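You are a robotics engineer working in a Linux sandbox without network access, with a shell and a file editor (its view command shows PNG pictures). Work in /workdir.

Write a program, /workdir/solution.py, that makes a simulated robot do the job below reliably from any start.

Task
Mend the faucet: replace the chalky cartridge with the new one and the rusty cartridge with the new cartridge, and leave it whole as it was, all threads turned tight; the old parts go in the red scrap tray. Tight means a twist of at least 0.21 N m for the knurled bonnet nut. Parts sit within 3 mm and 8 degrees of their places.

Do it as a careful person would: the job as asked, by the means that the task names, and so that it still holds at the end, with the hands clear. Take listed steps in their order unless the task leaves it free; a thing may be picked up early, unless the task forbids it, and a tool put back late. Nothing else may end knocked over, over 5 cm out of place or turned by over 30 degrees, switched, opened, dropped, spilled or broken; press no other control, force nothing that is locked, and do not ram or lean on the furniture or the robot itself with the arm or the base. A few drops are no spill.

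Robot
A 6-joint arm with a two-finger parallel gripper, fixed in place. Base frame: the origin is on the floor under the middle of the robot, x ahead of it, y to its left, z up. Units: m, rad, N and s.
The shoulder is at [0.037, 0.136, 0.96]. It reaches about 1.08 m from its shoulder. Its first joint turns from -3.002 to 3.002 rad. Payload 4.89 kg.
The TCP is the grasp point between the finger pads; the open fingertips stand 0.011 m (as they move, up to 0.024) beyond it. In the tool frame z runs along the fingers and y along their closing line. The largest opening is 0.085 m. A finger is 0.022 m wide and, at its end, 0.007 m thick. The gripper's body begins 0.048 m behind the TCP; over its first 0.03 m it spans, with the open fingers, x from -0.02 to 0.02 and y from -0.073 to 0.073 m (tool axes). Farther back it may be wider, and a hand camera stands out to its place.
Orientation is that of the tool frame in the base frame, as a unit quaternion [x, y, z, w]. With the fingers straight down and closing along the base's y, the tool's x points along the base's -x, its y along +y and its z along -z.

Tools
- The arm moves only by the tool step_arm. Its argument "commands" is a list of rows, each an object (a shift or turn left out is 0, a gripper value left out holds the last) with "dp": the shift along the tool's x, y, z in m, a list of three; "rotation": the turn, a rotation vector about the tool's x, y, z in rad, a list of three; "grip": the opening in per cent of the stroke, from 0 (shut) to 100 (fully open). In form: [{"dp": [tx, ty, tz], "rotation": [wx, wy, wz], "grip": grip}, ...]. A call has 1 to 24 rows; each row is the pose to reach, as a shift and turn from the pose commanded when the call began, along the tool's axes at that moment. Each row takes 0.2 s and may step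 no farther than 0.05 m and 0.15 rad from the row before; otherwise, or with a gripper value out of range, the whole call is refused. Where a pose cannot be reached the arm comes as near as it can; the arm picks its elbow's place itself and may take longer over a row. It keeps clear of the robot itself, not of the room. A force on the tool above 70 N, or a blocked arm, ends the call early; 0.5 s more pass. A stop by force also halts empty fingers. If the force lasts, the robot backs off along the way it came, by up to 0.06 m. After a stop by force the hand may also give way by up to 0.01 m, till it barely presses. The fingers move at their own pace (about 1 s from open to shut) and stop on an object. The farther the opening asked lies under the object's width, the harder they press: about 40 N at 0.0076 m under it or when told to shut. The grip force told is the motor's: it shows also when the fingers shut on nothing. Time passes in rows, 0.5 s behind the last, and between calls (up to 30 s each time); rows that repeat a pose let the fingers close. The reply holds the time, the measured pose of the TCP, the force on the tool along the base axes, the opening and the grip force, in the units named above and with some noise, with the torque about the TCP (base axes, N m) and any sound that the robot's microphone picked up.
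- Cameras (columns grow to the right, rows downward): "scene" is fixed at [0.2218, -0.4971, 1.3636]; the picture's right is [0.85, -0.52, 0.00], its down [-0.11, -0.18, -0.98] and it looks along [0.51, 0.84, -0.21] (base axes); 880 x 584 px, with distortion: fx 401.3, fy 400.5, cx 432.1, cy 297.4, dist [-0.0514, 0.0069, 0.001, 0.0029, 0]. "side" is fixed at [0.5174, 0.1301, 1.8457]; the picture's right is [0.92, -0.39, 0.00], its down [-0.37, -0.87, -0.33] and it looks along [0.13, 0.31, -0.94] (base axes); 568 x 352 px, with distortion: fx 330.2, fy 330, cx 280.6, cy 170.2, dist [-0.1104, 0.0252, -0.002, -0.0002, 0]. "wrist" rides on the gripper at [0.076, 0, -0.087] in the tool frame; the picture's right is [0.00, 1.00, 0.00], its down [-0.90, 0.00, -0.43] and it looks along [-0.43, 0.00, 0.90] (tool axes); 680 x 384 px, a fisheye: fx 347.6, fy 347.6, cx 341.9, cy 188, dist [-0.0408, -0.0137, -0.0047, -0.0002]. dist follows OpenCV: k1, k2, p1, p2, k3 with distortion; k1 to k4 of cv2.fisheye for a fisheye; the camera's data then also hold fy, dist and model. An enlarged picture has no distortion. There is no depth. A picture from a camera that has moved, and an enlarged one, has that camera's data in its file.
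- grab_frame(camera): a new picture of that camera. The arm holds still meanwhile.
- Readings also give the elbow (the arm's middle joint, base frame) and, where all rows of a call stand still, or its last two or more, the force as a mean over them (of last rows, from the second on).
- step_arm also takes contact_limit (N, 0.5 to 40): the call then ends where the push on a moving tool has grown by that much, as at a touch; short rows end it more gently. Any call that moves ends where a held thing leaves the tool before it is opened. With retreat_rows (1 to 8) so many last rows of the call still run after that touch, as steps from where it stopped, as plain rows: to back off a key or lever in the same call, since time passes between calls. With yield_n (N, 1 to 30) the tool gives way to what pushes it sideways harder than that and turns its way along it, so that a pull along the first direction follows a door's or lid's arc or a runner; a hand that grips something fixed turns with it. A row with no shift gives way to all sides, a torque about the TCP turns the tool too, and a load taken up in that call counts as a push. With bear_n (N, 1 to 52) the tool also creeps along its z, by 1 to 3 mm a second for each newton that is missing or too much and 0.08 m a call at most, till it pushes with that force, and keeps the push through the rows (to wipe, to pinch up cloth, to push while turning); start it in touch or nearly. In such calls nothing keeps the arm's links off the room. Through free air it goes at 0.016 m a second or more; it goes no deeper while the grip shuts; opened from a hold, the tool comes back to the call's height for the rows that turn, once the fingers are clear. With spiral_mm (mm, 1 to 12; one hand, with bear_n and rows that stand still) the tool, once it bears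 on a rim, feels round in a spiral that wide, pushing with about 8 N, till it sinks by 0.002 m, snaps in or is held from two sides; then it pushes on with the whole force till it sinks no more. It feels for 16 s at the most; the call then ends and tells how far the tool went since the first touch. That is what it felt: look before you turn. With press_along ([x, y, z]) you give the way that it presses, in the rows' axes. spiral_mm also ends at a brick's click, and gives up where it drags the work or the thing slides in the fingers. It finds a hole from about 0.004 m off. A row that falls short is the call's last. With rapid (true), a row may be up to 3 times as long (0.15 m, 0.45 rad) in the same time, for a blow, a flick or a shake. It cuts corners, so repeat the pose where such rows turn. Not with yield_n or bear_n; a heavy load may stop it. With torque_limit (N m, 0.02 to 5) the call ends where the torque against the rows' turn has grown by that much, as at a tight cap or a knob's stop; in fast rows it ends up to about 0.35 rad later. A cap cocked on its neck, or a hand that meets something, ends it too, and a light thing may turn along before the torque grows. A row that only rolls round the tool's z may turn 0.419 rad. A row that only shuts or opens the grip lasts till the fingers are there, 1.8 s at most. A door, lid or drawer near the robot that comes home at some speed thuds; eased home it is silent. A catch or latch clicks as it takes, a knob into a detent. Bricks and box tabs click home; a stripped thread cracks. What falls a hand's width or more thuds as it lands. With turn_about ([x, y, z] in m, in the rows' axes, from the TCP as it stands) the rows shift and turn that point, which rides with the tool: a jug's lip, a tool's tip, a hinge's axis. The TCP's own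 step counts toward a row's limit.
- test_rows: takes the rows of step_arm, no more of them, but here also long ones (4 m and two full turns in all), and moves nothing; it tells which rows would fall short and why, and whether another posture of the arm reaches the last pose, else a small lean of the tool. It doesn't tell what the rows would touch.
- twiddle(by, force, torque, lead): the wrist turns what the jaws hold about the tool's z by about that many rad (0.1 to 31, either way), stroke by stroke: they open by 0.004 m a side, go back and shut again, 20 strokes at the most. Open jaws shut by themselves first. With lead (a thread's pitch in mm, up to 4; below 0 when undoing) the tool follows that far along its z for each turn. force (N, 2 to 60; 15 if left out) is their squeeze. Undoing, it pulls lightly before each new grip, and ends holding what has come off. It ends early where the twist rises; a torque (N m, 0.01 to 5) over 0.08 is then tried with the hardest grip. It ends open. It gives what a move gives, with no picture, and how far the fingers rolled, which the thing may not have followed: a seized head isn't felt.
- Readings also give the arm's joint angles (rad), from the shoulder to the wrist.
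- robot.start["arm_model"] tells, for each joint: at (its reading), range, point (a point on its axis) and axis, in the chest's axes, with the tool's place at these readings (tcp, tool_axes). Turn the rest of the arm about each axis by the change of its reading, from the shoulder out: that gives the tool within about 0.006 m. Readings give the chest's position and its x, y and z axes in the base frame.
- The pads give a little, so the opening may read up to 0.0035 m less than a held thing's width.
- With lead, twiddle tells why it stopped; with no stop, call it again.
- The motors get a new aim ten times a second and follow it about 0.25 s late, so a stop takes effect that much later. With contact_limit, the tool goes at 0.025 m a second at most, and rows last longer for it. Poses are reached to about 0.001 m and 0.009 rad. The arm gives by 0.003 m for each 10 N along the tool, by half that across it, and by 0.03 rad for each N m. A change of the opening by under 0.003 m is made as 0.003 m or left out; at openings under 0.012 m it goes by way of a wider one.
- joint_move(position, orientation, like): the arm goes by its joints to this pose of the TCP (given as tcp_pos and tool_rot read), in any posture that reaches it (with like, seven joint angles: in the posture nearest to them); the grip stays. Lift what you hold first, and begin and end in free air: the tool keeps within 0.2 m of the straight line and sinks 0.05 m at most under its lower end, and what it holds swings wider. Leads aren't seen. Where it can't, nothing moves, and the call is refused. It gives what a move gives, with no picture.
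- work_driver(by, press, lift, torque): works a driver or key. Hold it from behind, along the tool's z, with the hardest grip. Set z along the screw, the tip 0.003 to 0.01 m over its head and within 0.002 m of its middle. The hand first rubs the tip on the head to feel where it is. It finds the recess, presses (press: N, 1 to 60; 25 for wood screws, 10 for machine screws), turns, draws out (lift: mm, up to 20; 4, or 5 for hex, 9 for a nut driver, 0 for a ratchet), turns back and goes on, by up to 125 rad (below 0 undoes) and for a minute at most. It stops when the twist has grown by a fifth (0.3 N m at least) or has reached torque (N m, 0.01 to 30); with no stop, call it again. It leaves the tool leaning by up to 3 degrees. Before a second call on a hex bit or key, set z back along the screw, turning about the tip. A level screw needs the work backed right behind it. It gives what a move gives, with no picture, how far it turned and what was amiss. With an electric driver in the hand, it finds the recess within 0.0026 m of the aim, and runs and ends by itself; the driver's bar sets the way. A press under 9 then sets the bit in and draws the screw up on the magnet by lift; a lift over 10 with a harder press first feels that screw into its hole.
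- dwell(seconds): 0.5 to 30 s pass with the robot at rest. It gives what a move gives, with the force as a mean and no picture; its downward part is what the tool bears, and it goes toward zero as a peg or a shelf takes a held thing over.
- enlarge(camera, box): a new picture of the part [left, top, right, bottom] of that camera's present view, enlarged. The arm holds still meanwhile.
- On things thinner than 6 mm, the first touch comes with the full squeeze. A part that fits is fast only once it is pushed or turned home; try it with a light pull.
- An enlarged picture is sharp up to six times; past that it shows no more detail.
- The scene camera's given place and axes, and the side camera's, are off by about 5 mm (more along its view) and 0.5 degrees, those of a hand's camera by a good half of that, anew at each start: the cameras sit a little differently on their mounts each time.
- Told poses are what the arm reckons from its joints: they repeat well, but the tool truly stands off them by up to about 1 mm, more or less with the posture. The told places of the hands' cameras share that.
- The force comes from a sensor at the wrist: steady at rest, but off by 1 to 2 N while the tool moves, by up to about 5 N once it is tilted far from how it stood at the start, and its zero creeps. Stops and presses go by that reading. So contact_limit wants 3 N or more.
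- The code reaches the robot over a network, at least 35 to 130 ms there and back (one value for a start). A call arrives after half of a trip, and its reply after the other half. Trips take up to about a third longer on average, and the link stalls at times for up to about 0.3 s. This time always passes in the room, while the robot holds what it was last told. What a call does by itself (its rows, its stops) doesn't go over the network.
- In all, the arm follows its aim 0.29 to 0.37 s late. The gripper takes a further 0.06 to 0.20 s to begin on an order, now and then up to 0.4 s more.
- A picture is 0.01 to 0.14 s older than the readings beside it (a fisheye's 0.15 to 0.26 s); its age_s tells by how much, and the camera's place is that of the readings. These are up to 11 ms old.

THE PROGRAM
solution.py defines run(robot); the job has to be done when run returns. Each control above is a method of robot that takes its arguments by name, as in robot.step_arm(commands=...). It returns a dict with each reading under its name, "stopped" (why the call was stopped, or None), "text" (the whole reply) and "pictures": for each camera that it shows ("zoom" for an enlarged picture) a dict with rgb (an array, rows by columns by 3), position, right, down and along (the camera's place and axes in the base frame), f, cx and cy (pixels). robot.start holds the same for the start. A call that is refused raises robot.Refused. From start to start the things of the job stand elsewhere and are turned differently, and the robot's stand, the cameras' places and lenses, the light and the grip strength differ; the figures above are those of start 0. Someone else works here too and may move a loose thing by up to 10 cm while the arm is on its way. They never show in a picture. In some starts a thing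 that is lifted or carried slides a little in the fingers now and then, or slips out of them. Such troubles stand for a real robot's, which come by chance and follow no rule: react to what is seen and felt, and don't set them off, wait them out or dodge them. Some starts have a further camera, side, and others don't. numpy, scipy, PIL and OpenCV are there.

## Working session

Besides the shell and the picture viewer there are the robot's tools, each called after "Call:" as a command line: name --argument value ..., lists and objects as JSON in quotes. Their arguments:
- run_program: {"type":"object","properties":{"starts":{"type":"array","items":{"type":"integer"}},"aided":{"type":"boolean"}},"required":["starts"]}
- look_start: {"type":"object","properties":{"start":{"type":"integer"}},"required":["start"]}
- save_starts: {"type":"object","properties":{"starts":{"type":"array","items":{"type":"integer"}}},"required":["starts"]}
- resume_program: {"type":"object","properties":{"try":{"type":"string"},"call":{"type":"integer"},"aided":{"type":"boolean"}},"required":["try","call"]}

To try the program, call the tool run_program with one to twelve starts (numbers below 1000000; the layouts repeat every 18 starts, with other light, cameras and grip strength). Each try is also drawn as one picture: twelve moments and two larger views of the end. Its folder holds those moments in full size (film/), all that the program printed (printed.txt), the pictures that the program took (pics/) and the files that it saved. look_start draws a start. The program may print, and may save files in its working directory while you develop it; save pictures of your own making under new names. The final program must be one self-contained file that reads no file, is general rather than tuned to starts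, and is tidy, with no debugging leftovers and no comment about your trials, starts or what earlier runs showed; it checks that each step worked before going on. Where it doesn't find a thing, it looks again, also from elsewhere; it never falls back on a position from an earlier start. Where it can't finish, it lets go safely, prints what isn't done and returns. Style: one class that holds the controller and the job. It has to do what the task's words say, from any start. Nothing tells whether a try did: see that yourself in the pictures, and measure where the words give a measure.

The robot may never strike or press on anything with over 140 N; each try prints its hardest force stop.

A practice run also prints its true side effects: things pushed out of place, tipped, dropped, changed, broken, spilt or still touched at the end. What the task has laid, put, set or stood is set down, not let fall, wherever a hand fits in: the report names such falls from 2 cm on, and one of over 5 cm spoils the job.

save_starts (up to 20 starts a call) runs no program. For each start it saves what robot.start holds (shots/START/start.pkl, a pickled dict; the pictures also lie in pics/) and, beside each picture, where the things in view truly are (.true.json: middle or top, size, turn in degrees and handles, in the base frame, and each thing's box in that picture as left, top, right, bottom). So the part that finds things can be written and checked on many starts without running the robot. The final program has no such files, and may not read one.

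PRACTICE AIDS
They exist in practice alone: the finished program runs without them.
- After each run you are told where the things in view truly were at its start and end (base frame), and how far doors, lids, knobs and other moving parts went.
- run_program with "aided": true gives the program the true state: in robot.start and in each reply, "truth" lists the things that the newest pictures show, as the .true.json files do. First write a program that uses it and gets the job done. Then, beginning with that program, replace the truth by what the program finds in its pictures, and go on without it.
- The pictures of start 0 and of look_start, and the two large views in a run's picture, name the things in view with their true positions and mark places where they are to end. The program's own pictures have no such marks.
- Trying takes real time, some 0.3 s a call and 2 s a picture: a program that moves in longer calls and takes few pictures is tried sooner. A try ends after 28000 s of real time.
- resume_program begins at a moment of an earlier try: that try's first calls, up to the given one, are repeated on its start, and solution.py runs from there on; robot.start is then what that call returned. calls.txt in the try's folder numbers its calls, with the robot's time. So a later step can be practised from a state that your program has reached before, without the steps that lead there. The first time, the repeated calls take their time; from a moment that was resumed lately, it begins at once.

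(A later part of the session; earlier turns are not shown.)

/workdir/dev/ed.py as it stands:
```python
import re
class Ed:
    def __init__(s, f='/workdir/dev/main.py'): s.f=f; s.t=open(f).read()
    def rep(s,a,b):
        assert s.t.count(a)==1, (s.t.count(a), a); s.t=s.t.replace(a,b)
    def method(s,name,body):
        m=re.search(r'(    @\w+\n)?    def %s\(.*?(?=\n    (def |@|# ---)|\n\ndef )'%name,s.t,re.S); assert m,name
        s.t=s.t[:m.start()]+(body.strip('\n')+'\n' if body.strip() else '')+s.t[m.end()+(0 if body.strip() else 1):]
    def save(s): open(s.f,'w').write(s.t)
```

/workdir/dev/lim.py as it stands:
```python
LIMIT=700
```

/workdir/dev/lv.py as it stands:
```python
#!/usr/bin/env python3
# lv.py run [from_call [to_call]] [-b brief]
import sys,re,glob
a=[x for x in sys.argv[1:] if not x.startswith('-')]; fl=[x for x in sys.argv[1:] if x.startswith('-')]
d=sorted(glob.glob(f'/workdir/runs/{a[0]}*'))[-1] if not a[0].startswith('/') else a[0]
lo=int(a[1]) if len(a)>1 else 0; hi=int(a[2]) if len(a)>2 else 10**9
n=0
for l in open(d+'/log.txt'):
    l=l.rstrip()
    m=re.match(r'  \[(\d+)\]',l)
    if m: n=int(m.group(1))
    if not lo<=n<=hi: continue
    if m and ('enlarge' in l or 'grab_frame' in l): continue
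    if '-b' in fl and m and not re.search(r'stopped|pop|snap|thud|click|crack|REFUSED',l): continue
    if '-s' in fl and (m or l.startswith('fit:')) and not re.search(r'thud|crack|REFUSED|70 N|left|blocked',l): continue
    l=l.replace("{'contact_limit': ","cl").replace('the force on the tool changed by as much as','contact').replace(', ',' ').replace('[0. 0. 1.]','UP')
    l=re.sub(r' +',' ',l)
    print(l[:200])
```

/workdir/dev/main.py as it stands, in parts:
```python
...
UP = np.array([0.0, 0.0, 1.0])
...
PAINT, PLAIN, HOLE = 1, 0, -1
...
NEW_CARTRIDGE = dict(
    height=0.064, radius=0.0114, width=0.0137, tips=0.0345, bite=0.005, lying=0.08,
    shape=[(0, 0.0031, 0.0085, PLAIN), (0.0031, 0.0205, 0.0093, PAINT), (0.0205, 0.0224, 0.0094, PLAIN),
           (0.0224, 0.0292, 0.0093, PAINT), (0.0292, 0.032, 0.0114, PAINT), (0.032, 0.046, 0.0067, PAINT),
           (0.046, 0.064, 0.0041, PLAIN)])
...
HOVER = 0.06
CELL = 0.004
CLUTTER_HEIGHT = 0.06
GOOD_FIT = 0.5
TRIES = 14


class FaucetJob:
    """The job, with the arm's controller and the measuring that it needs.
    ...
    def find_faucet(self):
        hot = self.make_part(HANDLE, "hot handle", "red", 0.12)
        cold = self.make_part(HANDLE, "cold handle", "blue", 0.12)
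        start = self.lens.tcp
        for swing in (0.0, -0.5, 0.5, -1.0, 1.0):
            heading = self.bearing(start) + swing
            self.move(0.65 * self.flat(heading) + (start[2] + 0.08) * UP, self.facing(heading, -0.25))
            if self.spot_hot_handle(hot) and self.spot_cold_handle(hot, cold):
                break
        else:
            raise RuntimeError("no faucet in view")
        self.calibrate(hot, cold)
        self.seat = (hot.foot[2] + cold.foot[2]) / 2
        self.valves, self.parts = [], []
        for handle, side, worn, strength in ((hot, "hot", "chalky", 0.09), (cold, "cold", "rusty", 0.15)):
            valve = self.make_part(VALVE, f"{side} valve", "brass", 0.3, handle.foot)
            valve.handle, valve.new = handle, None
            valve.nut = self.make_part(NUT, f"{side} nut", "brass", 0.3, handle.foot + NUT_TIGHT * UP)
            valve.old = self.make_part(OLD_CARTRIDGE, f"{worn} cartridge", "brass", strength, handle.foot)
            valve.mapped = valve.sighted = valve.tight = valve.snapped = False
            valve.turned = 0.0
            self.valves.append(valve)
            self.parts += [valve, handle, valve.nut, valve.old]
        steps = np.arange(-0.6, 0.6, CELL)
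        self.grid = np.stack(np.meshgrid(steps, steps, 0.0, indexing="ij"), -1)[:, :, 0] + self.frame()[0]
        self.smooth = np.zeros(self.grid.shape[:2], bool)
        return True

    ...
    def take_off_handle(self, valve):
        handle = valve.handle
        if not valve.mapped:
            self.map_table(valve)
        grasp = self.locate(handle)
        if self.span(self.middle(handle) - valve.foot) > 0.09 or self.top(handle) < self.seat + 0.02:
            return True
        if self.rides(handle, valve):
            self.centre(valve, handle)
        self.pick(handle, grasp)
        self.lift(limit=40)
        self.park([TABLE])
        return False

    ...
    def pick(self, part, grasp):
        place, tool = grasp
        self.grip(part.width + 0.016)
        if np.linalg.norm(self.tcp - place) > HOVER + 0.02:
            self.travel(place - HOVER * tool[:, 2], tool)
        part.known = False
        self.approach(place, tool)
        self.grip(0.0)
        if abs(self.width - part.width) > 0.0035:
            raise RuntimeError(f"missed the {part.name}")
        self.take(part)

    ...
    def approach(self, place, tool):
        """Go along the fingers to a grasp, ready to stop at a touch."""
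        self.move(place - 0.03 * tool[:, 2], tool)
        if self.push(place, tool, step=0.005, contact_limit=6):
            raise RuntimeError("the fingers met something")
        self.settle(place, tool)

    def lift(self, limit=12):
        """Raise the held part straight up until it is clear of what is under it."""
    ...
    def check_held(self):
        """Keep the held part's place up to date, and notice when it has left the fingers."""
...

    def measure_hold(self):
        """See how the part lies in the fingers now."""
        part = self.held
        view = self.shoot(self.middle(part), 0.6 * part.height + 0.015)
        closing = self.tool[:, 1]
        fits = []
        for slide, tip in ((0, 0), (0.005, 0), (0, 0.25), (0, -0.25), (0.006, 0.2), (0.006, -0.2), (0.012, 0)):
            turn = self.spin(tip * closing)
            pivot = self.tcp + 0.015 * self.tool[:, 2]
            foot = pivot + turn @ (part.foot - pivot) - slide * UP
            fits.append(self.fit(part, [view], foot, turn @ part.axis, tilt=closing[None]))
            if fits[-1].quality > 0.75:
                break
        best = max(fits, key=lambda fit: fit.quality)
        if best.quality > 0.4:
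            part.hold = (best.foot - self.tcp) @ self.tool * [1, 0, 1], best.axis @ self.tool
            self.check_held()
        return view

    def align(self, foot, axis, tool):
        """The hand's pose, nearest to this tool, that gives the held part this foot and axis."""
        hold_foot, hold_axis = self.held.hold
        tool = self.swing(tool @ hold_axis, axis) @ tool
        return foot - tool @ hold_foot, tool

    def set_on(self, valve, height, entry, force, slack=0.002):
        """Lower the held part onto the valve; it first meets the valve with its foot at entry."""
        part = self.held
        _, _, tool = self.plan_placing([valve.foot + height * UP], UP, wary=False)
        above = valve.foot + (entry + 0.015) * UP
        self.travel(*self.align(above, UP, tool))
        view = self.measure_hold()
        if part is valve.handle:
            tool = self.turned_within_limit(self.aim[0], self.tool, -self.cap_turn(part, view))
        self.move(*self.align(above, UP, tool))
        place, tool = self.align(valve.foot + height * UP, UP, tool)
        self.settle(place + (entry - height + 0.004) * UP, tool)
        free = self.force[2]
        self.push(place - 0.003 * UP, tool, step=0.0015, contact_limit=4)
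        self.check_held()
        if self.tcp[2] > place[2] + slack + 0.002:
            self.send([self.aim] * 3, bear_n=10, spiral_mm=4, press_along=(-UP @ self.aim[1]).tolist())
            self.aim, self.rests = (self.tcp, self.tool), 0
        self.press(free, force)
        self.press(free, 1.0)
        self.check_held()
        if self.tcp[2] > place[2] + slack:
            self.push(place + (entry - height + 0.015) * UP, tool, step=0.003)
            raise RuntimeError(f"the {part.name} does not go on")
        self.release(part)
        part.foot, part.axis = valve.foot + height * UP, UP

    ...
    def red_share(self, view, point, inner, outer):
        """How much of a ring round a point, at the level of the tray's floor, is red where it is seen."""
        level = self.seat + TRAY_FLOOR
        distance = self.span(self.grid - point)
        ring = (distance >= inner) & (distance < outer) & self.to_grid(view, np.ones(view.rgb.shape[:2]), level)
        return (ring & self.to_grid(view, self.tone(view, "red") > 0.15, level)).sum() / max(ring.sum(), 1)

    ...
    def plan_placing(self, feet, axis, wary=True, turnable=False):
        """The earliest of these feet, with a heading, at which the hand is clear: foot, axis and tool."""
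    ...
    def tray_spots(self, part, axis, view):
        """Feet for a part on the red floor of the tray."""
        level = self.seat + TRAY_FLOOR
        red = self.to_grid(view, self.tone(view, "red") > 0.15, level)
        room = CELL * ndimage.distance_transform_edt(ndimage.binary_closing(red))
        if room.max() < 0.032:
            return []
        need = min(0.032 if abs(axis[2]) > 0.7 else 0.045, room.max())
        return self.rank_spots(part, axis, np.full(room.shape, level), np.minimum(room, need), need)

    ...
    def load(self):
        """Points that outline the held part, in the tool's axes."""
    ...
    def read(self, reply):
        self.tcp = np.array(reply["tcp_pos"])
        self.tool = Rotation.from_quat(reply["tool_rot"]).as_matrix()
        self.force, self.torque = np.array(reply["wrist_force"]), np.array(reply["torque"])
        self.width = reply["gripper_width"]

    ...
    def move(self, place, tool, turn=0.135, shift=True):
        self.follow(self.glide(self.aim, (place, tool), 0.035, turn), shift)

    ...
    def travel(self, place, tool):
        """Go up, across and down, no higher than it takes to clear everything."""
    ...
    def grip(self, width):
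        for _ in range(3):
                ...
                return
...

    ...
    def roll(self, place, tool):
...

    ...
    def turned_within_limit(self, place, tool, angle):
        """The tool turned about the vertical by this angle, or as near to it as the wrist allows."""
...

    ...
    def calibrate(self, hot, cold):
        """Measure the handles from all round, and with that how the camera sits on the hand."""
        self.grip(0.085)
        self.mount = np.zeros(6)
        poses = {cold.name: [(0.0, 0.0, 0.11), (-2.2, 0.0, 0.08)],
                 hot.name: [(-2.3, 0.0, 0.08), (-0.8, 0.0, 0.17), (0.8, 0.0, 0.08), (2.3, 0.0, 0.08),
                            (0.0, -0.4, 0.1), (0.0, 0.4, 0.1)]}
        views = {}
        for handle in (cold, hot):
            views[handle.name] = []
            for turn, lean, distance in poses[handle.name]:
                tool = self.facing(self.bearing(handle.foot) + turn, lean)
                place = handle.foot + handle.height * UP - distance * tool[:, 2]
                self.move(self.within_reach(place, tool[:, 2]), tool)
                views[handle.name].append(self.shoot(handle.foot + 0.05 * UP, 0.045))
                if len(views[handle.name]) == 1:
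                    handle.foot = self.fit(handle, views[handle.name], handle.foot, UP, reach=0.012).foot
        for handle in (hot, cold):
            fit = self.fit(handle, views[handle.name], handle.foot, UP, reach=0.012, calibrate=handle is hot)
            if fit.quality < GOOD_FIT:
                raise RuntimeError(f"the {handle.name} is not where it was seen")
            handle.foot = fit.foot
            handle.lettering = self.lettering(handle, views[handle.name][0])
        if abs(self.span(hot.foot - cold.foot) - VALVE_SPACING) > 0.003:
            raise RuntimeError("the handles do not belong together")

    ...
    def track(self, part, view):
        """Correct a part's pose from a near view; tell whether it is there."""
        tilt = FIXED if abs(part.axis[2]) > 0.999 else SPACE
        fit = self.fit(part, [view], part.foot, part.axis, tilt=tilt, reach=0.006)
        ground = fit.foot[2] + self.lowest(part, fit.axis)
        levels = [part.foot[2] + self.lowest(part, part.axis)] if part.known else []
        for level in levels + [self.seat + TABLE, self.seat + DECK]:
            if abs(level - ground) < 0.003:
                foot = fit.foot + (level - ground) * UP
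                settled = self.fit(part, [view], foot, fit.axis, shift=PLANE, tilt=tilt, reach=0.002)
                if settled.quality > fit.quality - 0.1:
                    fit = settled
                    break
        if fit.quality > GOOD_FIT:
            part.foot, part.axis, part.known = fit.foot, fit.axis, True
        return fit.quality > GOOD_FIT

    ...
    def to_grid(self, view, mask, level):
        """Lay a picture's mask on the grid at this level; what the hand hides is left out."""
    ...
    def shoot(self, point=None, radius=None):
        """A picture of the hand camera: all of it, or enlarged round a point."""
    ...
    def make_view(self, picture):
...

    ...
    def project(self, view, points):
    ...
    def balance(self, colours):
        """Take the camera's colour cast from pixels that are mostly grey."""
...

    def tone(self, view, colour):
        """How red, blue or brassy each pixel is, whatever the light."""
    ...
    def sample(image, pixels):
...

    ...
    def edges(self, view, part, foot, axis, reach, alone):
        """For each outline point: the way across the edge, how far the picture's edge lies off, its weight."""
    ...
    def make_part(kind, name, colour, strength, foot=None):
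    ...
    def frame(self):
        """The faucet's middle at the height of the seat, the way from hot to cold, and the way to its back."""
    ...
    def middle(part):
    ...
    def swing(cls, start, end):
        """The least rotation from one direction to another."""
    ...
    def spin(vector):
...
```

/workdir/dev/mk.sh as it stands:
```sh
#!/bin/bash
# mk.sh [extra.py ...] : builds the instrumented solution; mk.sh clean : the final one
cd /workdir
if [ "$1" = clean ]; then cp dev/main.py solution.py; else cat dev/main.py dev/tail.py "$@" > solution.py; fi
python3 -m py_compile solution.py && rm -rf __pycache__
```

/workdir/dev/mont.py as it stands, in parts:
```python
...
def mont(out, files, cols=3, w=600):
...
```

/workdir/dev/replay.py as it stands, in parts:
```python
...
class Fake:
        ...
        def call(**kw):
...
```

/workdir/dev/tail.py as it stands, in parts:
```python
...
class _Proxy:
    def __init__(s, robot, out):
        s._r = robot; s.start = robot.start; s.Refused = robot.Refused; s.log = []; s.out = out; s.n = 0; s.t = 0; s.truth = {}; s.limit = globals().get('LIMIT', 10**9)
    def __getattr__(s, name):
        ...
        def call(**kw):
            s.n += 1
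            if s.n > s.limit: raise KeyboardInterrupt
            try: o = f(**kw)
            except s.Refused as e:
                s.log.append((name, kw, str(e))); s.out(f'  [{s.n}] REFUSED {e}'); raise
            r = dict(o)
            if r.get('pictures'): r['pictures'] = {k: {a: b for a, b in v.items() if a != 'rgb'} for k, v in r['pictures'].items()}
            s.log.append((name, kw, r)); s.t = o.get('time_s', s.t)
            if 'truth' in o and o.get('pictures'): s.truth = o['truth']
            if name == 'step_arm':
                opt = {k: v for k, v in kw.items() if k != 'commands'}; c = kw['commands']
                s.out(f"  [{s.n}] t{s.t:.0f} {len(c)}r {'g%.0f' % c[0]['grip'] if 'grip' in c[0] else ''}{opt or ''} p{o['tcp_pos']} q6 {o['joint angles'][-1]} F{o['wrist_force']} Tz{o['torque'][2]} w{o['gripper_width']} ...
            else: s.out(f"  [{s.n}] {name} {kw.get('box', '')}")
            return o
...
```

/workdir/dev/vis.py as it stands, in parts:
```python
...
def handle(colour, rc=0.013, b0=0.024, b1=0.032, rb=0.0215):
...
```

```bash
cd /workdir && ls runs/016_start1/pics | head -40 | tr '\n' ' '; dev/lv.py 016 0 35 -b | cut -c1-130; python3 dev/mont.py pics/m.png 4 340 runs/016_start1/pics/{010,014,314,344,115,143,213,304}_zoom.png
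```

```text
000_scene.json 000_scene.png 000_side.json 000_side.png 000_wrist.json 000_wrist.png 002_wrist.json 002_wrist.png 003_zoom.json 003_zoom.png 006_wrist.json 006_wrist.png 007_zoom.json 007_zoom.png 008_zoom.json 008_zoom.png 011_zoom.json 011_zoom.png 014_zoom.json 014_zoom.png 016_zoom.json 016_zoom.png 019_zoom.json 019_zoom.png 021_zoom.json 021_zoom.png 024_zoom.json 024_zoom.png 026_zoom.json 026_zoom.png 029_zoom.json 029_zoom.png 033_wrist.json 033_wrist.png 034_zoom.json 034_zoom.png 035_zoom.json 035_zoom.png 039_wrist.json 039_wrist.png fit: [3] hot handle q0.92 [0.5756 0.4203 0.8255] UP err[ 0.6 -1.7 1. ]
fit: [3] hot handle q0.92 [0.5756 0.4203 0.8255] UP err[ 0.6 -1.7 1. ]
fit: [3] hot handle q0.10 [0.5372 0.4348 0.8761] UP err[-37.8 12.8 51.6]
fit: [3] hot handle q0.39 [0.6289 0.4038 0.736 ] UP err[ 53.9 -18.2 -88.5]
fit: [6] hot handle q0.95 [0.574 0.4207 0.8268] UP err[-1. -1.3 2.3]
fit: [6] hot handle q0.95 [0.574 0.4207 0.8268] UP err[-1. -1.3 2.3]
fit: [6] hot handle q0.95 [0.574 0.4207 0.8268] UP err[-1. -1.3 2.3]
fit: [7] cold handle q0.95 [0.7147 0.2724 0.8262] UP err[-0.3 -1.6 1.7]
fit: [10] cold handle q0.97 [0.7133 0.2726 0.8264] UP err[-1.7 -1.4 1.9]
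fit: [14] hot handle q0.99 [0.5751 0.4244 0.8274] UP err[0.1 2.4 2.9]
fit: [24] hot handle q0.99 [0.5752 0.4221 0.8245] UP err[ 0.2 0.1 -0. ]
fit: [24] cold handle q0.98 [0.7151 0.2736 0.8248] UP err[ 0.1 -0.4 0.3]
calibrate: mount [-0.8264 -0.047 2.4737 -4.9144 4.5772 -1.1107] cast [1.019 1.0105 0.9708]
search new cartridge [0.4737 0.5298 0.8246] UP
fit: [28] new cartridge q0.26 [0.4897 0.5455 0.8143] [ 0. 0. -1.] err[ 40.7 -25.5 -21.7]
fit: [28] new cartridge q0.22 [0.437 0.5811 0.767 ] [ 0.8909 -0.3088 -0.3331] err[ 16.5 0.2 -47.7]
fit: [28] new cartridge q0.32 [0.4409 0.5895 0.7679] [ 0.7426 -0.6682 -0.0457] err[ 15.6 -2.8 -37.6]
fit: [28] new cartridge q0.40 [0.5008 0.5361 0.7665] [-0.7657 0.6394 0.0704] err[ 27.3 -14.4 -35.3]
fit: [29] new cartridge q0.85 [0.4482 0.5705 0.7734] UP err[-0.8 -0.5 1.4]
fit: [29] new cartridge q0.33 [0.4484 0.5708 0.8342] [ 0. 0. -1.] err[-0.6 -0.2 -1.8]
fit: [29] new cartridge q0.35 [0.4368 0.5965 0.7575] [ 0.7564 -0.6514 -0.0589] err[ 12. 4.6 -48.3]
fit: [29] new cartridge q0.30 [0.4439 0.5866 0.748 ] [ 0.8059 -0.5845 0.0947] err[ 20.7 -3.2 -52.9]
search new cartridge [0.4737 0.5298 0.8246] UP
fit: [33] new cartridge q0.25 [0.4896 0.5453 0.8149] [ 0. 0. -1.] err[ 40.6 -25.7 -21.1]
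fit: [33] new cartridge q0.23 [0.437 0.5811 0.7667] [ 0.8905 -0.3124 -0.3309] err[ 16.5 0.1 -47.9]
fit: [33] new cartridge q0.32 [0.4408 0.5895 0.7677] [ 0.7441 -0.6665 -0.0454] err[ 15.6 -2.8 -37.8]
fit: [33] new cartridge q0.34 [0.5094 0.5443 0.7311] [-0.6899 0.7214 -0.0602] err[ 38.3 -3.6 -74.8]
fit: [34] new cartridge q0.85 [0.4482 0.5705 0.7734] UP err[-0.8 -0.5 1.4]
fit: [34] new cartridge q0.32 [0.4484 0.5708 0.8342] [ 0. 0. -1.] err[-0.6 -0.2 -1.8]
fit: [34] new cartridge q0.34 [0.4367 0.5963 0.758 ] [ 0.7586 -0.6488 -0.0605] err[ 11.9 4.5 -47.9]
fit: [34] new cartridge q0.30 [0.4442 0.5865 0.7473] [ 0.7982 -0.588 0.1309] err[ 20.8 -3.3 -52.5]
fit: [35] new cartridge q0.95 [0.4163 0.6443 0.7682] [-0.7329 0.6747 0.0871] err[-1.1 0.8 -1. ]
fit: [35] new cartridge q0.33 [0.3783 0.677 0.7676] [ 0.8065 -0.5912 0.0079] err[10.1 -6.9 -4.2]
fit: [35] new cartridge q0.95 [0.4163 0.6443 0.7682] [-0.7329 0.6747 0.0871] err[-1.1 0.8 -1. ]
fit: [35] new cartridge q0.38 [0.3831 0.6845 0.7625] [ 0.6183 -0.7844 -0.0484] err[ 8.9 -5.6 -11. ]
take_off_handle == hot valve call 35Traceback (most recent call last):
  File "/workdir/dev/mont.py", line 16, in <module>
    mont(sys.argv[1], sys.argv[4:], int(sys.argv[2]), int(sys.argv[3]))
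    ~~~~^^^^^^^^^^^^^^^^^^^^^^^^^^^^^^^^^^^^^^^^^^^^^^^^^^^^^^^^^^^^^^^
  File "/workdir/dev/mont.py", line 5, in mont
    ims=[Image.open(f).convert('RGB') for f in files]
         ~~~~~~~~~~^^^
    fp = builtins.open(filename, "rb")
FileNotFoundError: [Errno 2] No such file or directory: 'runs/016_start1/pics/010_zoom.png'
```

```bash
cd /workdir && head -8 runs/016_start1/calls.txt; cat dev/replay.py; cat > dev/pv.py <<'E'
#!/usr/bin/env python3
# pv.py run cols width call... : montage of the pictures of my call numbers
import sys,glob,pickle,os
sys.path.insert(0,'/workdir/dev')
def picmap(d):
    st,log=pickle.load(open(d+'/replies.pkl','rb'))
    ns=[i+1 for i,(n,kw,r) in enumerate(log) if n in('grab_frame','enlarge') and isinstance(r,dict)]
    fs=sorted((f for f in glob.glob(d+'/pics/*.png') if not os.path.basename(f).startswith('000')),key=lambda f:int(os.path.basename(f).split('_')[0]))
    return dict(zip(ns,fs[len(fs)-len(ns):])),log,st
if __name__=='__main__':
    from mont import mont
    d=sorted(glob.glob(f'/workdir/runs/{sys.argv[1]}*'))[-1]
    m,_,_=picmap(d)
    mont('/workdir/pics/m.png',[m[int(c)] for c in sys.argv[4:]],int(sys.argv[2]),int(sys.argv[3]))
E
chmod +x dev/pv.py; dev/pv.py 016 4 340 10 14 314 344 115 143 213 304
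```

```text
1 2.8 s step_arm
2 2.9 s grab_frame
3 3.1 s enlarge
4 6.0 s step_arm
5 6.2 s grab_frame
6 6.3 s enlarge
7 6.6 s enlarge
8 7.9 s step_arm
"""replay(run folder): runs dev/main.py offline on the recorded replies (valid as long as it makes the same calls)"""
import pickle, numpy as np, sys
from PIL import Image
class Refused(Exception): pass
class Fake:
    Refused=Refused
    def __init__(s,d):
        s.d=d; s.start,s.log=pickle.load(open(d+'/replies.pkl','rb')); s.n=0
    def reply(s,n):
        r=dict(s.log[n-1][2])
        if r.get('pictures'): r['pictures']={k:dict(v,rgb=np.array(Image.open(f'{s.d}/pics/{n:03d}_{k}.png').convert('RGB'))) for k,v in r['pictures'].items()}
        return r
    def __getattr__(s,name):
        def call(**kw):
            s.n+=1
            if s.n>len(s.log) or s.log[s.n-1][0]!=name: print('diverged at',s.n,name); raise KeyboardInterrupt
            if isinstance(s.log[s.n-1][2],str): raise Refused(s.log[s.n-1][2])
            return s.reply(s.n)
        return call
```

View /workdir/pics/m.png

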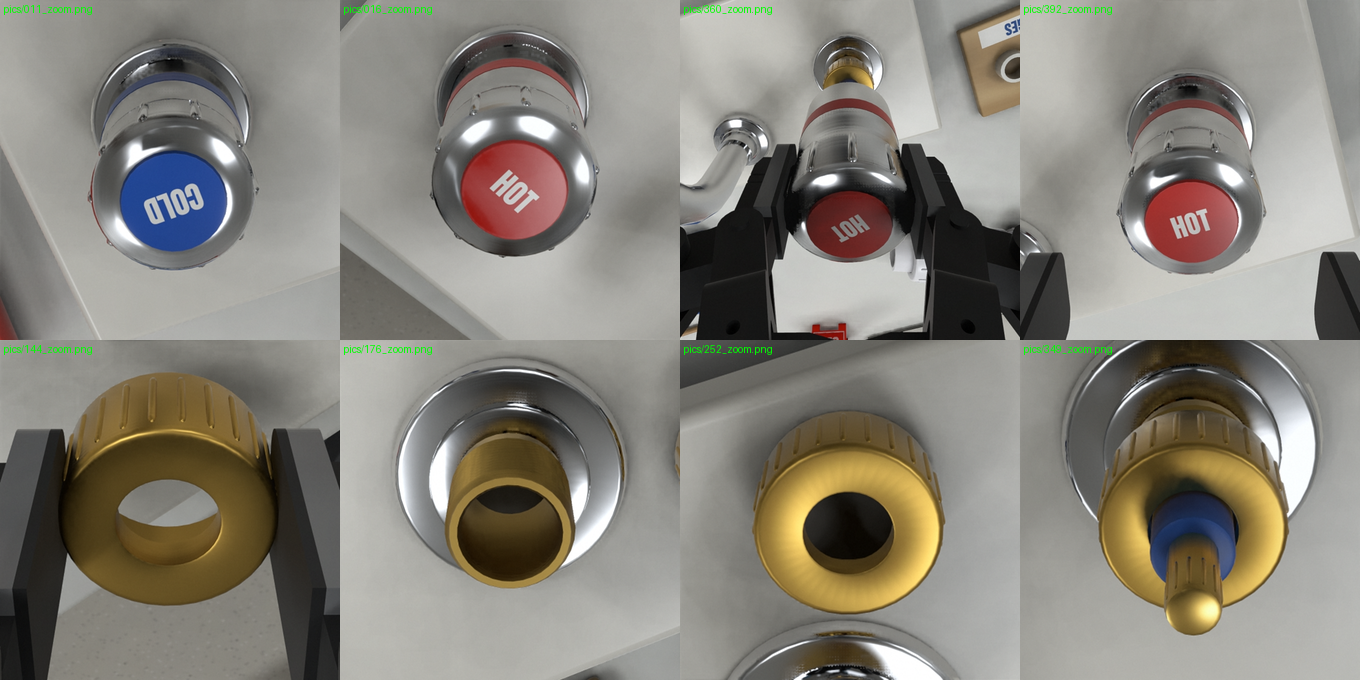

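```bash
cd /workdir && dev/lv.py 016 368 447 | cut -c1-125 | awk '!s[$0]++' | grep -v "2r g55\| 1r p"; python3 - <<'E'
import pickle
st,log=pickle.load(open('runs/016_start1/replies.pkl','rb'))
last=None
for i,(n,kw,r) in enumerate(log):
    for t in r.get('truth',[]):
        if 'faucet' in t['name']:
            c=(t['centre'],t.get('turn') or t.get('turned') or [v for k,v in t.items() if 'turn' in k or 'yaw' in k])
            if c!=last: print(i+1,c); last=c
print(t)
E
```

```text
fit: [368] cold handle q0.96 [0.7815 0.4198 0.7596] UP err[ 0.5 -0.2 0.1]
fit: [368] cold handle q0.96 [0.7814 0.4198 0.7601] UP err[ 0.4 -0.2 0.6]
take_off_nut == cold valve call 368
 [369] t694 2r g71 p[0.7812 0.4209 0.878] q6 0.62 F[0.0 1.5 -0.5] Tz0.0 w0.06
 [370] t697 10r p[0.7141 0.2737 0.9311] q6 0.079 F[0.4 1.7 -0.4] Tz-0.01 w0.06
fit: [371] cold nut q0.70 [0.7149 0.2735 0.8448] UP err[-0.1 -0.5 0.3]
fit: [371] cold nut q0.67 [0.7148 0.2735 0.8451] UP err[-0.2 -0.5 0.6]
unscrew == cold valve call 371
 [372] t699 4r p[0.7144 0.2737 0.9006] q6 -0.188 F[0.4 1.4 0.6] Tz0.0 w0.06
 [373] t700 6r cl6} p[0.7154 0.2744 0.871] q6 -0.187 F[-0.3 1.8 0.2] Tz0.01 w0.06
 [374] t702 3r p[0.7152 0.2742 0.8713] q6 -0.188 F[-0.2 1.7 0.5] Tz0.01 w0.06
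 [375] t703 3r p[0.7152 0.2742 0.8713] q6 -0.188 F[-0.3 1.9 0.4] Tz0.0 w0.06
 [376] t705 3r p[0.7152 0.2742 0.8713] q6 -0.188 F[-0.2 1.7 0.3] Tz0.01 w0.06
 [379] t708 3r p[0.7152 0.2742 0.8713] q6 0.0 F[0.5 1.3 0.6] Tz0.0 w0.0471
 [380] t710 2r g0 p[0.7152 0.2741 0.8714] q6 0.0 F[0.7 1.1 0.9] Tz0.0 w0.0333
 [381] t715 20r p[0.7147 0.2738 0.8722] q6 -2.752 F[-2.5 3.5 0.2] Tz-0.03 w0.0333
 [382] t716 3r p[0.7147 0.2738 0.8722] q6 -2.749 F[-0.1 1.5 -5.3] Tz0.03 w0.0333
 [386] t724 16r p[0.7153 0.2734 0.8722] q6 2.745 F[0.0 1.4 0.3] Tz-0.01 w0.0471
 [387] t726 2r g0 p[0.715 0.274 0.8724] q6 2.745 F[-0.9 3.1 0.6] Tz-0.01 w0.0333
 [388] t731 24r p[0.7149 0.274 0.8732] q6 -0.552 F[-0.3 1.1 0.3] Tz-0.03 w0.0333
 [389] t735 16r p[0.7151 0.274 0.8737] q6 -2.749 F[0.1 1.5 -0.2] Tz-0.05 w0.0333
 [390] t737 3r p[0.7151 0.274 0.8737] q6 -2.747 F[0.3 1.2 -5.6] Tz-0.01 w0.0333
 [394] t744 16r p[0.715 0.2737 0.8737] q6 2.749 F[0.7 1.4 -0.6] Tz0.0 w0.0467
 [395] t746 2r g0 p[0.7149 0.2738 0.8738] q6 2.747 F[0.1 2.1 0.1] Tz-0.01 w0.0333
 [396] t752 24r p[0.715 0.2738 0.8748] q6 -0.55 F[0.5 1.5 -0.4] Tz-0.03 w0.0333
 [397] t756 16r p[0.715 0.2738 0.8753] q6 -2.751 F[0.1 1.0 0.0] Tz-0.04 w0.0333
 [398] t757 3r p[0.715 0.2738 0.8753] q6 -2.752 F[0.1 0.7 -5.7] Tz0.0 w0.0333
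 [402] t765 16r p[0.715 0.2736 0.8753] q6 2.751 F[0.2 1.5 -0.3] Tz-0.01 w0.0471
 [403] t766 2r g0 p[0.7148 0.2739 0.8752] q6 2.749 F[-0.3 2.4 -0.1] Tz-0.01 w0.0333
 [404] t772 24r p[0.7151 0.2738 0.8762] q6 -0.55 F[0.5 1.0 0.2] Tz-0.04 w0.0333
 [405] t776 16r p[0.7151 0.2738 0.8767] q6 -2.747 F[0.8 1.3 -0.3] Tz-0.04 w0.0333
 [406] t777 3r p[0.7151 0.274 0.8767] q6 -2.747 F[1.0 1.1 -5.7] Tz-0.01 w0.0333
 [410] t784 16r p[0.7148 0.2739 0.8763] q6 2.751 F[0.2 1.6 -0.3] Tz0.0 w0.0467
 [411] t786 2r g0 p[0.7148 0.2739 0.8764] q6 2.751 F[0.1 1.8 -0.1] Tz0.01 w0.0333
 [412] t792 24r p[0.7152 0.2742 0.8772] q6 -0.546 F[0.6 1.8 -0.6] Tz-0.03 w0.0333
 [413] t796 16r p[0.7148 0.2739 0.8778] q6 -2.756 F[-1.1 3.9 0.2] Tz-0.04 w0.0333
 [414] t797 3r p[0.7148 0.2739 0.8778] q6 -2.754 F[0.5 1.7 -5.7] Tz0.03 w0.0333
 [418] t805 16r p[0.7151 0.2736 0.8777] q6 2.749 F[0.5 1.1 -0.4] Tz0.0 w0.0471
 [419] t806 2r g0 p[0.7149 0.274 0.8778] q6 2.747 F[-0.9 2.6 0.2] Tz0.0 w0.0333
 [420] t812 24r p[0.7153 0.2736 0.8789] q6 -0.552 F[0.3 1.3 -0.4] Tz0.0 w0.0333
 [421] t816 16r p[0.7154 0.2738 0.8784] q6 -2.749 F[0.4 1.5 -0.5] Tz0.01 w0.0333
 [422] t817 2r p[0.7154 0.2739 0.8804] q6 -2.747 F[0.0 1.6 -1.0] Tz0.0 w0.0333
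 [423] t821 14r cl12} p[0.7155 0.2733 0.9217] q6 -2.749 F[0.2 1.3 -1.0] Tz-0.01 w0.0333
plan_placing: [0.7092 0.2239 0.8201] UP z[ 0.0004 0.0021 -1. ] x[-0.1842 -0.9829 -0.0022]
 [424] t825 17r p[0.709 0.2236 0.8694] q6 -1.251 F[0.2 1.1 -0.6] Tz0.0 w0.0333
fit: [425] cold nut q0.67 [0.7093 0.225 0.839 ] [-0.0067 -0.0218 0.9997] err[ 0.2 0.9 -1.5]
measure_hold: cold nut hold [-1.3688 0. 30.3803] [ 0.0196 0. -0.9998]
 [426] t827 3r p[0.7093 0.2229 0.8754] q6 -1.246 F[0.2 1.3 -0.9] Tz-0.01 w0.0333
 [427] t829 7r cl4} p[0.7094 0.2228 0.8541] q6 -1.246 F[0.8 1.2 -0.3] Tz0.02 w0.0333
 [428] t832 18r cl3.5} p[0.7095 0.2229 0.8496] q6 -1.246 F[0.4 1.5 0.6] Tz0.03 w0.0333 stopped in row 12: contact was asked; 
 [429] t834 2r g58 p[0.7095 0.2229 0.8497] q6 -1.246 F[0.3 1.4 0.1] Tz0.02 w0.0488
take_off_nut == cold valve call 429
 [430] t835 2r g58 p[0.7095 0.2229 0.8496] q6 -1.246 F[0.3 1.3 0.4] Tz0.02 w0.0488
 [431] t837 8r p[0.7004 0.2054 0.9064] q6 -1.08 F[0.6 0.8 0.2] Tz0.02 w0.0488
fit: [432] cold nut q0.74 [0.7097 0.2233 0.8194] UP err[ 0.7 0.3 -0.1]
fit: [432] cold nut q0.71 [0.7094 0.2228 0.8201] UP err[ 0.4 -0.2 0.6]
 [433] t839 2r g58 p[0.7004 0.2054 0.9064] q6 -1.08 F[0.6 1.1 0.1] Tz0.01 w0.0488
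 [434] t841 8r p[0.7116 0.2326 0.907] q6 -1.18 F[0.2 0.6 -0.4] Tz-0.01 w0.0488
fit: [435] cold nut q0.65 [0.7097 0.2224 0.8199] UP err[ 0.7 -0.6 0.4]
fit: [435] cold nut q0.64 [0.7097 0.2223 0.8201] UP err[ 0.7 -0.7 0.6]
scrap_cartridge == cold valve call 435
pick rusty cartridge [0.7151 0.2736 0.8248] UP
 [436] t843 2r g35 p[0.7116 0.2325 0.907] q6 -1.18 F[0.1 0.7 -0.5] Tz0.0 w0.0296
 [437] t846 12r p[0.7154 0.2731 0.9127] q6 0.072 F[0.1 0.8 -0.2] Tz0.0 w0.0296
 [438] t848 6r cl6} p[0.7154 0.2731 0.8833] q6 0.07 F[0.2 1.5 0.2] Tz0.01 w0.0296
 [439] t850 2r g0 p[0.715 0.2746 0.8841] q6 0.07 F[-0.1 5.3 1.3] Tz0.02 w0.0141
 [440] t853 13r cl40} p[0.7155 0.2737 0.9212] q6 0.072 F[0.4 1.4 -0.9] Tz-0.01 w0.0141
 [441] t856 11r p[0.727 0.2602 1.075] q6 -0.173 F[0.4 2.0 -0.3] Tz0.04 w0.0141
plan_placing: [0.8572 0.1479 0.7641] UP z[ 0.0045 0.0005 -1. ] x[-0.9939 -0.1101 -0.0045]
 [443] t860 15r p[0.8573 0.1476 0.8634] q6 -0.094 F[0.3 1.4 0.3] Tz0.01 w0.0141
 [445] t862 3r p[0.8573 0.1478 0.8481] q6 -0.094 F[0.3 1.0 0.1] Tz0.01 w0.0141
 [446] t864 4r cl4} p[0.857 0.1475 0.8376] q6 -0.094 F[0.2 0.8 0.1] Tz0.01 w0.0141
 [447] t869 24r cl3.5} p[0.8569 0.1477 0.8238] q6 -0.094 F[0.8 1.5 0.9] Tz0.0 w0.0141 stopped in row 24: contact was asked; t
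1 ([0.645, 0.348, 0.849], [-47.0])
51 ([0.88, 0.852, 0.893], [-43.0])
52 ([0.645, 0.348, 0.849], [-47.0])
52 ([0.88, 0.852, 0.893], [-43.0])
53 ([0.645, 0.348, 0.849], [-47.0])
53 ([0.88, 0.852, 0.893], [-43.0])
54 ([0.645, 0.348, 0.849], [-47.0])
54 ([0.88, 0.852, 0.893], [-43.0])
55 ([0.645, 0.348, 0.849], [-47.0])
55 ([0.88, 0.852, 0.893], [-43.0])
56 ([0.645, 0.348, 0.849], [-47.0])
56 ([0.88, 0.852, 0.893], [-43.0])
57 ([0.645, 0.348, 0.849], [-47.0])
57 ([0.88, 0.852, 0.893], [-43.0])
58 ([0.645, 0.348, 0.849], [-47.0])
58 ([0.88, 0.852, 0.893], [-43.0])
59 ([0.645, 0.348, 0.849], [-47.0])
59 ([0.88, 0.852, 0.893], [-43.0])
60 ([0.645, 0.348, 0.849], [-47.0])
60 ([0.88, 0.852, 0.893], [-43.0])
61 ([0.645, 0.348, 0.849], [-47.0])
224 ([0.645, 0.348, 0.849], [-46.0])
437 ([0.647, 0.349, 0.849], [-45.0])
{'name': 'spare tailpiece', 'centre': [1.191, 0.082, 0.776], 'size': [0.049, 0.049, 0.032], 'yaw': -45.0, 'tilt': 0, 'foot_top_z': [0.76, 0.792]}
```

```bash
cd /workdir/dev && cat > off.py <<'E'
"""offline helpers"""
import sys,pickle,glob,numpy as np,importlib
sys.path.insert(0,'/workdir/dev')
from PIL import Image
import main as M
from pv import picmap
np.set_printoptions(precision=4,suppress=True,linewidth=200)
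class R:
    class Refused(Exception): pass
class Run:
    def __init__(s,name):
        s.d=sorted(glob.glob(f'/workdir/runs/{name}*'))[-1]
        s.pics,s.log,s.start=picmap(s.d); r=R(); r.start=s.start; s.job=M.FaucetJob(r)
        import re
        for l in open(s.d+'/log.txt'):
            m=re.match(r'calibrate: mount \[(.*?)\] cast \[(.*?)\]',l)
            if m: s.job.mount=np.array(m[1].split(),float)/1e3; s.job.cast=np.array(m[2].split(),float)
    def view(s,n):
        k=n-1
        while s.log[k][0]!='step_arm' and k>0: k-=1
        s.job.read(s.log[k][2])
        p=dict(list(s.log[n-1][2]['pictures'].values())[0]); p['rgb']=np.array(Image.open(s.pics[n]).convert('RGB'))
        return s.job.make_view(p)
    def truth(s,n): return s.log[n-1][2].get('truth',[])
E
python3 - <<'E'
from off import *
for f in sorted(glob.glob('/workdir/runs/01[23]_start*/data.pkl')):
    D=pickle.load(open(f,'rb')); st=pickle.load(open('/workdir/shots/%s/start.pkl'%f.split('start')[1].split('/')[0],'rb'))
    r=R(); r.start=st; j=M.FaucetJob(r); out=[]
    for d in D['data']:
        if 'dist' not in d['pic'] : continue
        t=[x for x in d['truth'] if x['name']=='scrap']
        if not t: continue
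        v=j.make_view(d['pic']); j.balance(v.rgb.reshape(-1,3)); c=np.array(t[0].get('top') or t[0]['centre'])
        pts=c+np.array([[a,b,0] for a in np.linspace(-.03,.03,7) for b in np.linspace(-.03,.03,7)])
        x=j.sample(j.tone(v,'red'),j.project(v,pts))
        if np.isfinite(x).all(): out.append((d['tag'],*np.percentile(x,[5,50]).round(2).tolist()))
    print(f.split('/')[3],out[:4])
r=Run('016'); j=r.job
for n in (139,451):
    n=min(k for k in r.pics if k>=n); v=r.view(n)
    for t in r.truth(n):
        if 'rusty' in t['name'] or 'chalky' in t['name']:
            c=np.array(t['centre']); c[2]=.764
            print(n,t['name'],c); print(j.sample(j.tone(v,'red'),j.project(v,c+np.array([[a,0,0] for a in np.arange(-.024,.03,.004)]))).round(2))
E
```

```text
012_start0 [('survey', -0.03, -0.01), ('survey', 0.63, 0.68), ('survey', 0.67, 0.74), ('map', 0.68, 0.72)]
012_start5 [('survey', 0.63, 0.68), ('survey', -0.04, -0.02), ('map', 0.59, 0.65), ('map', 0.63, 0.67)]
013_start1 [('survey', 0.29, 0.6), ('survey', 0.58, 0.63), ('map', -0.98, -0.04), ('map', 0.59, 0.63)]
013_start10 [('survey', -0.0, 0.62), ('survey', 0.47, 0.56), ('survey', 0.5, 0.53), ('map', 0.56, 0.65)]
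013_start12 [('survey', 0.51, 0.6), ('survey', 0.56, 0.61), ('map', 0.62, 0.68), ('map', 0.62, 0.67)]
013_start14 [('survey', 0.52, 0.6), ('survey', 0.61, 0.64), ('map', -0.59, 0.63), ('map', 0.62, 0.66)]
013_start17 [('survey', 0.49, 0.58), ('survey', 0.45, 0.47), ('survey', 0.51, 0.56), ('map', 0.15, 0.63)]
013_start2 [('survey', 0.49, 0.57), ('survey', 0.56, 0.6), ('map', 0.59, 0.65), ('map', 0.62, 0.66)]
013_start3 [('survey', 0.58, 0.61), ('survey', 0.57, 0.64), ('survey', 0.54, 0.61), ('map', 0.63, 0.67)]
013_start6 [('survey', 0.53, 0.58), ('survey', 0.52, 0.6), ('survey', 0.55, 0.61), ('map', 0.59, 0.64)]
013_start7 [('survey', 0.58, 0.64), ('survey', 0.57, 0.6), ('map', 0.64, 0.68), ('map', 0.64, 0.68)]
013_start9 [('survey', 0.55, 0.58), ('survey', 0.51, 0.6), ('survey', 0.56, 0.64), ('map', -0.84, 0.61)]
139 chalky cartridge [0.817 0.188 0.764]
[ 0.42  0.45  0.46  0.42  0.06 -0.03 -0.02 -0.05 -0.14 -0.13  0.13  0.58  0.62  0.62]
451 chalky cartridge [0.817 0.188 0.764]
[ 0.41  0.42  0.42  0.37  0.04 -0.01 -0.   -0.02 -0.02  0.01  0.34  0.57  0.59  0.59]
451 rusty cartridge [0.861 0.149 0.764]
[ 0.53  0.52  0.5   0.47  0.35  0.17  0.19  0.19  0.14 -0.06 -0.1   0.28  0.58  0.6 ]
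```

```bash
cd /workdir/dev && python3 - <<'E'
from ed import Ed
e=Ed()
e.rep('''        self.grip(part.width + 0.016)
        if np.linalg.norm(self.tcp - place) > HOVER + 0.02:
            self.travel(place - HOVER * tool[:, 2], tool)
        part.known = False
        self.approach(place, tool)
''','''        self.grip(part.width + 0.016)
        part.known = False
        self.approach(place, tool)
''')
e.rep('''        self.move(place - 0.03 * tool[:, 2], tool)
        if self.push''','''        self.travel(place - 0.03 * tool[:, 2], tool)
        if self.push''')
e.method('measure_hold','''
    def measure_hold(self):
        """See how the part lies in the fingers now: it may have slid down, and also have tipped."""
        part = self.held
        view = self.shoot(self.middle(part), 0.6 * part.height + 0.015)
        closing = self.tool[:, 1]
        pivot = self.tcp + 0.015 * self.tool[:, 2]
        slid = [self.fit(part, [view], part.foot - slide * UP, part.axis, shift=np.array([UP, closing]))
                for slide in (0.0, 0.005, 0.01)]
        tipped = [self.fit(part, [view], pivot + turn @ (part.foot - pivot) - slide * UP, turn @ part.axis,
                           tilt=closing[None])
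                  for turn in self.spin(np.outer([0.0, -0.25, 0.25], closing)) for slide in (0.0, 0.006)]
        for fit in tipped:
            fit.quality -= 0.1
        best = max(slid + tipped, key=lambda fit: fit.quality)
        if best.quality > 0.35:
            part.hold = (best.foot - self.tcp) @ self.tool * [1, 0, 1], best.axis @ self.tool
            self.check_held()
''')
e.rep('''    def set_on(self, valve, height, entry, force, slack=0.002):
        """Lower the held part onto the valve; it first meets the valve with its foot at entry."""
        part = self.held
        _, _, tool = self.plan_placing([valve.foot + height * UP], UP, wary=False)
        above = valve.foot + (entry + 0.015) * UP
        self.travel(*self.align(above, UP, tool))
        view = self.measure_hold()
        if part is valve.handle:
            tool = self.turned_within_limit(self.aim[0], self.tool, -self.cap_turn(part, view))
''','''    def set_on(self, valve, height, entry, force, slack=0.002, tool=None):
        """Lower the held part onto the valve; it first meets the valve with its foot at entry."""
        part = self.held
        if tool is None:
            tool = self.plan_placing([valve.foot + height * UP], UP, wary=False)[2]
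        above = valve.foot + (entry + 0.015) * UP
        self.travel(*self.align(above, UP, tool))
        self.measure_hold()
''')
e.rep('''            self.pick(handle, grasp)
            self.lift()
            self.set_on(valve, 0.0, entry=NEW_CARTRIDGE["height"], force=8, slack=0.005)
''','''            turn = self.cap_turn(handle)
            self.pick(handle, grasp)
            self.lift()
            tool = self.turned_within_limit(valve.foot, self.align(valve.foot, UP, grasp[1])[1], -turn)
            self.set_on(valve, 0.0, entry=NEW_CARTRIDGE["height"], force=8, slack=0.005, tool=tool)
''')
e.rep('''            handle.foot = fit.foot
            handle.lettering = self.lettering(handle, views[handle.name][0])
''','''            handle.foot, handle.view = fit.foot, views[handle.name][0]
''')
e.rep('''        steps = np.arange(-0.6, 0.6, CELL)
''','''        hot.word, cold.word = self.lettering(hot), self.lettering(cold)
        steps = np.arange(-0.6, 0.6, CELL)
''')
e.method('lettering','''
    def lettering(self, handle):
        """The word on a handle's cap as last seen, sampled in rings from the faucet's long axis on."""
        along = self.frame()[1]
        circle = self.spin(np.radians(np.arange(360))[:, None] * UP) @ along @ self.swing(UP, handle.axis).T
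        rings = handle.foot + handle.height * handle.axis + np.linspace(0.001, 0.01, 19)[:, None, None] * circle
        tones = np.nan_to_num(self.sample(self.tone(handle.view, handle.colour), self.project(handle.view, rings)))
        return tones - ndimage.gaussian_filter(tones, (3, 30), mode=("nearest", "wrap"))
''')
e.method('cap_turn','''
    def cap_turn(self, handle):
        """By how much a handle is turned from the way it first stood on the faucet."""
        now = self.lettering(handle)
        return np.radians(np.argmax([(np.roll(handle.word, k, 1) * now).sum() for k in range(360)]))
''')
e.rep("if abs(level - ground) < 0.003:","if abs(level - ground) < 0.0045:")
e.rep("part.foot, part.axis, part.known = fit.foot, fit.axis, True","part.foot, part.axis, part.view, part.known = fit.foot, fit.axis, view, True")
e.rep('self.to_grid(view, self.tone(view, "red") > 0.15, level)).sum()','self.to_grid(view, self.tone(view, "red") > TRAY_RED, level)).sum()')
e.rep('red = self.to_grid(view, self.tone(view, "red") > 0.15, level)','red = self.to_grid(view, self.tone(view, "red") > TRAY_RED, level)')
e.rep('GOOD_FIT = 0.5\n','GOOD_FIT = 0.5\nTRAY_RED = 0.3\n')
e.save()
E
cat > dims.py <<'E'
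from off import *
from scipy.optimize import minimize
def refine(cases, build, x0, names, iters=3):
    """cases: (job, view, part, foot, axis, shift, tilt)"""
    x=np.array(x0,float)
    def score(x, refit=False):
        tot=[]
        for c in cases:
            j,v,p=c[:3]; p.shape=build(*x/1e3)
            if refit:
                f=j.fit(p,[v],c[3],c[4],shift=c[5],tilt=c[6],reach=0.002); c[3],c[4]=f.foot,f.axis; tot.append(f.quality); continue
            pts,ac,off,w=j.edges(v,p,c[3],c[4],0.0012,False)
            A=ac@c[5].T; W=w/(1+(off/0.0004)**2)**2; s=np.linalg.solve((A.T*W)@A+.02*np.eye(A.shape[1]),(A.T*W)@off); r=off-A@s
            tot.append(np.mean(w*np.exp(-(r/0.0003)**2)))
        return np.array(tot) if refit else -np.mean(tot)
    print('start',score(x,True).round(2))
    for it in range(iters):
        for k in range(len(x)):
            ds=np.array([-.8,-.4,-.15,0,.15,.4,.8])/(1+it*.5); sc=[score(x+d*np.eye(len(x))[k]) for d in ds]; x[k]+=ds[int(np.argmin(sc))]
        print(dict(zip(names,x.round(2))),round(min(sc),3),score(x,True).round(2))
    return x
if __name__=='__main__':
    r=Run('016'); j=r.job; UP=M.UP; P,H=M.PAINT,M.HOLE
    nut=j.make_part(M.NUT,'nut','brass',.3); cs=[]
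    for n,f in ((123,[.5262,.3998,.82]),(213,[.526,.3997,.82]),(432,[.7094,.2228,.82]),(435,[.7097,.2223,.82]),(115,[.5254,.3999,.8415]),(220,[.575,.422,.9035])):
        cs.append([j,r.view(n),nut,np.array(f),UP,M.PLANE if f[2]<.83 else M.SPACE,M.FIXED])
    b=lambda r,h1,h,rt,rh,hh,ri:[(0,h1,r,P),(h1,h,rt,P),(0,hh,ri,H),(hh,h,rh,H)]
    refine(cs,b,[16,15.5,17,15,7.5,15,13],'r h1 h rt rh hh ri'.split(),4)
    v=j.make_part(M.VALVE,'valve','brass',.3)
    cs=[[j,r.view(n),v,np.array([.5751,.4221,.8245]),UP,M.PLANE,M.FIXED] for n in (141,143)]
    b=lambda lo,r,h1,h,rt:[(lo,h1,r,P),(h1,h,rt,P)]
    refine(cs,b,[3,13,27.5,29,12.2],'lo r h1 h rt'.split(),4)
E
python3 dims.py
```

```text
start [0.65 0.65 0.52 0.69 0.69 0.62]
{'r': np.float64(16.4), 'h1': np.float64(15.1), 'h': np.float64(16.2), 'rt': np.float64(15.8), 'rh': np.float64(7.65), 'hh': np.float64(15.8), 'ri': np.float64(13.4)} -0.722 [0.87 0.87 0.91 0.76 0.91 0.91]
{'r': np.float64(16.4), 'h1': np.float64(14.83), 'h': np.float64(16.3), 'rt': np.float64(15.8), 'rh': np.float64(7.75), 'hh': np.float64(15.9), 'ri': np.float64(13.4)} -0.751 [0.87 0.87 0.92 0.79 0.91 0.91]
{'r': np.float64(16.4), 'h1': np.float64(14.83), 'h': np.float64(16.3), 'rt': np.float64(15.8), 'rh': np.float64(7.68), 'hh': np.float64(15.98), 'ri': np.float64(13.48)} -0.756 [0.87 0.87 0.92 0.78 0.91 0.91]
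{'r': np.float64(16.4), 'h1': np.float64(14.83), 'h': np.float64(16.3), 'rt': np.float64(15.86), 'rh': np.float64(7.68), 'hh': np.float64(15.92), 'ri': np.float64(13.48)} -0.759 [0.87 0.88 0.94 0.78 0.9  0.92]
start [0.81 0.82]
{'lo': np.float64(3.4), 'r': np.float64(12.85), 'h1': np.float64(27.65), 'h': np.float64(28.85), 'rt': np.float64(12.2)} -0.759 [0.83 0.82]
{'lo': np.float64(2.87), 'r': np.float64(12.85), 'h1': np.float64(27.55), 'h': np.float64(28.85), 'rt': np.float64(12.2)} -0.763 [0.82 0.83]
{'lo': np.float64(2.47), 'r': np.float64(12.85), 'h1': np.float64(27.55), 'h': np.float64(28.85), 'rt': np.float64(12.2)} -0.766 [0.82 0.83]
{'lo': np.float64(2.41), 'r': np.float64(12.85), 'h1': np.float64(27.55), 'h': np.float64(28.85), 'rt': np.float64(12.2)} -0.768 [0.83 0.83]
```

```bash
cd /workdir/dev && python3 - <<'E'
from ed import Ed
e=Ed()
e.rep('''    height=0.017, radius=0.0165, width=0.033, tips=0.003, bite=0.005, lying=0.0,
    shape=[(0, 0.017, 0.016, PAINT), (0, 0.015, 0.013, HOLE), (0.015, 0.017, 0.0075, HOLE)])''','''    height=0.0163, radius=0.0165, width=0.033, tips=0.003, bite=0.005, lying=0.0,
    shape=[(0, 0.0148, 0.0164, PAINT), (0.0148, 0.0163, 0.0158, PAINT),
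           (0, 0.0158, 0.0134, HOLE), (0.0158, 0.0163, 0.0077, HOLE)])''')
e.rep("[(0.003, 0.0275, 0.013, PAINT)","[(0.0025, 0.0275, 0.0129, PAINT)")
e.save()
E
python3 - <<'E'
import re
t=open('/workdir/dev/tail.py').read()
# log moves of true things (aided) and true hold
t=t.replace("            if 'truth' in o and o.get('pictures'): s.truth = o['truth']\n","""            if 'truth' in o:
                new = {}
                for x in o['truth']:
                    if 'centre' in x and any(k in x['name'] for k in ('cartridge', 'handle', 'bonnet', 'demonstration', 'tray')): new.setdefault(x['name'], []).append(x)
                for nm, xs in new.items():
                    for x in xs:
                        old = s.seen.setdefault(nm, []); c = np.array(x['centre'])
                        near = [k for k in old if np.linalg.norm(np.array(k['centre']) - c) < 0.0025 and abs(k['tilt'] - x['tilt']) < 4]
                        if not near:
                            far = np.linalg.norm(c - s.tcp) > 0.075
                            if old and far: s.out(f"TRUTH {nm} {x['centre']} yaw {x['yaw']} tilt {x['tilt']}")
                            old.append(x); del old[:-(2 if nm in ('new cartridge', 'knurled bonnet nut') else 1) * (1 if far else 50)]
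                s.truth = o['truth']
            s.tcp = np.array(o.get('tcp_pos', s.tcp))
""").replace("s.truth = {};","s.truth = {}; s.seen = {}; s.tcp = np.zeros(3);")
open('/workdir/dev/tail.py','w').write(t)
E
echo "LIMIT=1100" > lim.py; ./mk.sh dev/lim.py
```

```text
(no output)
```

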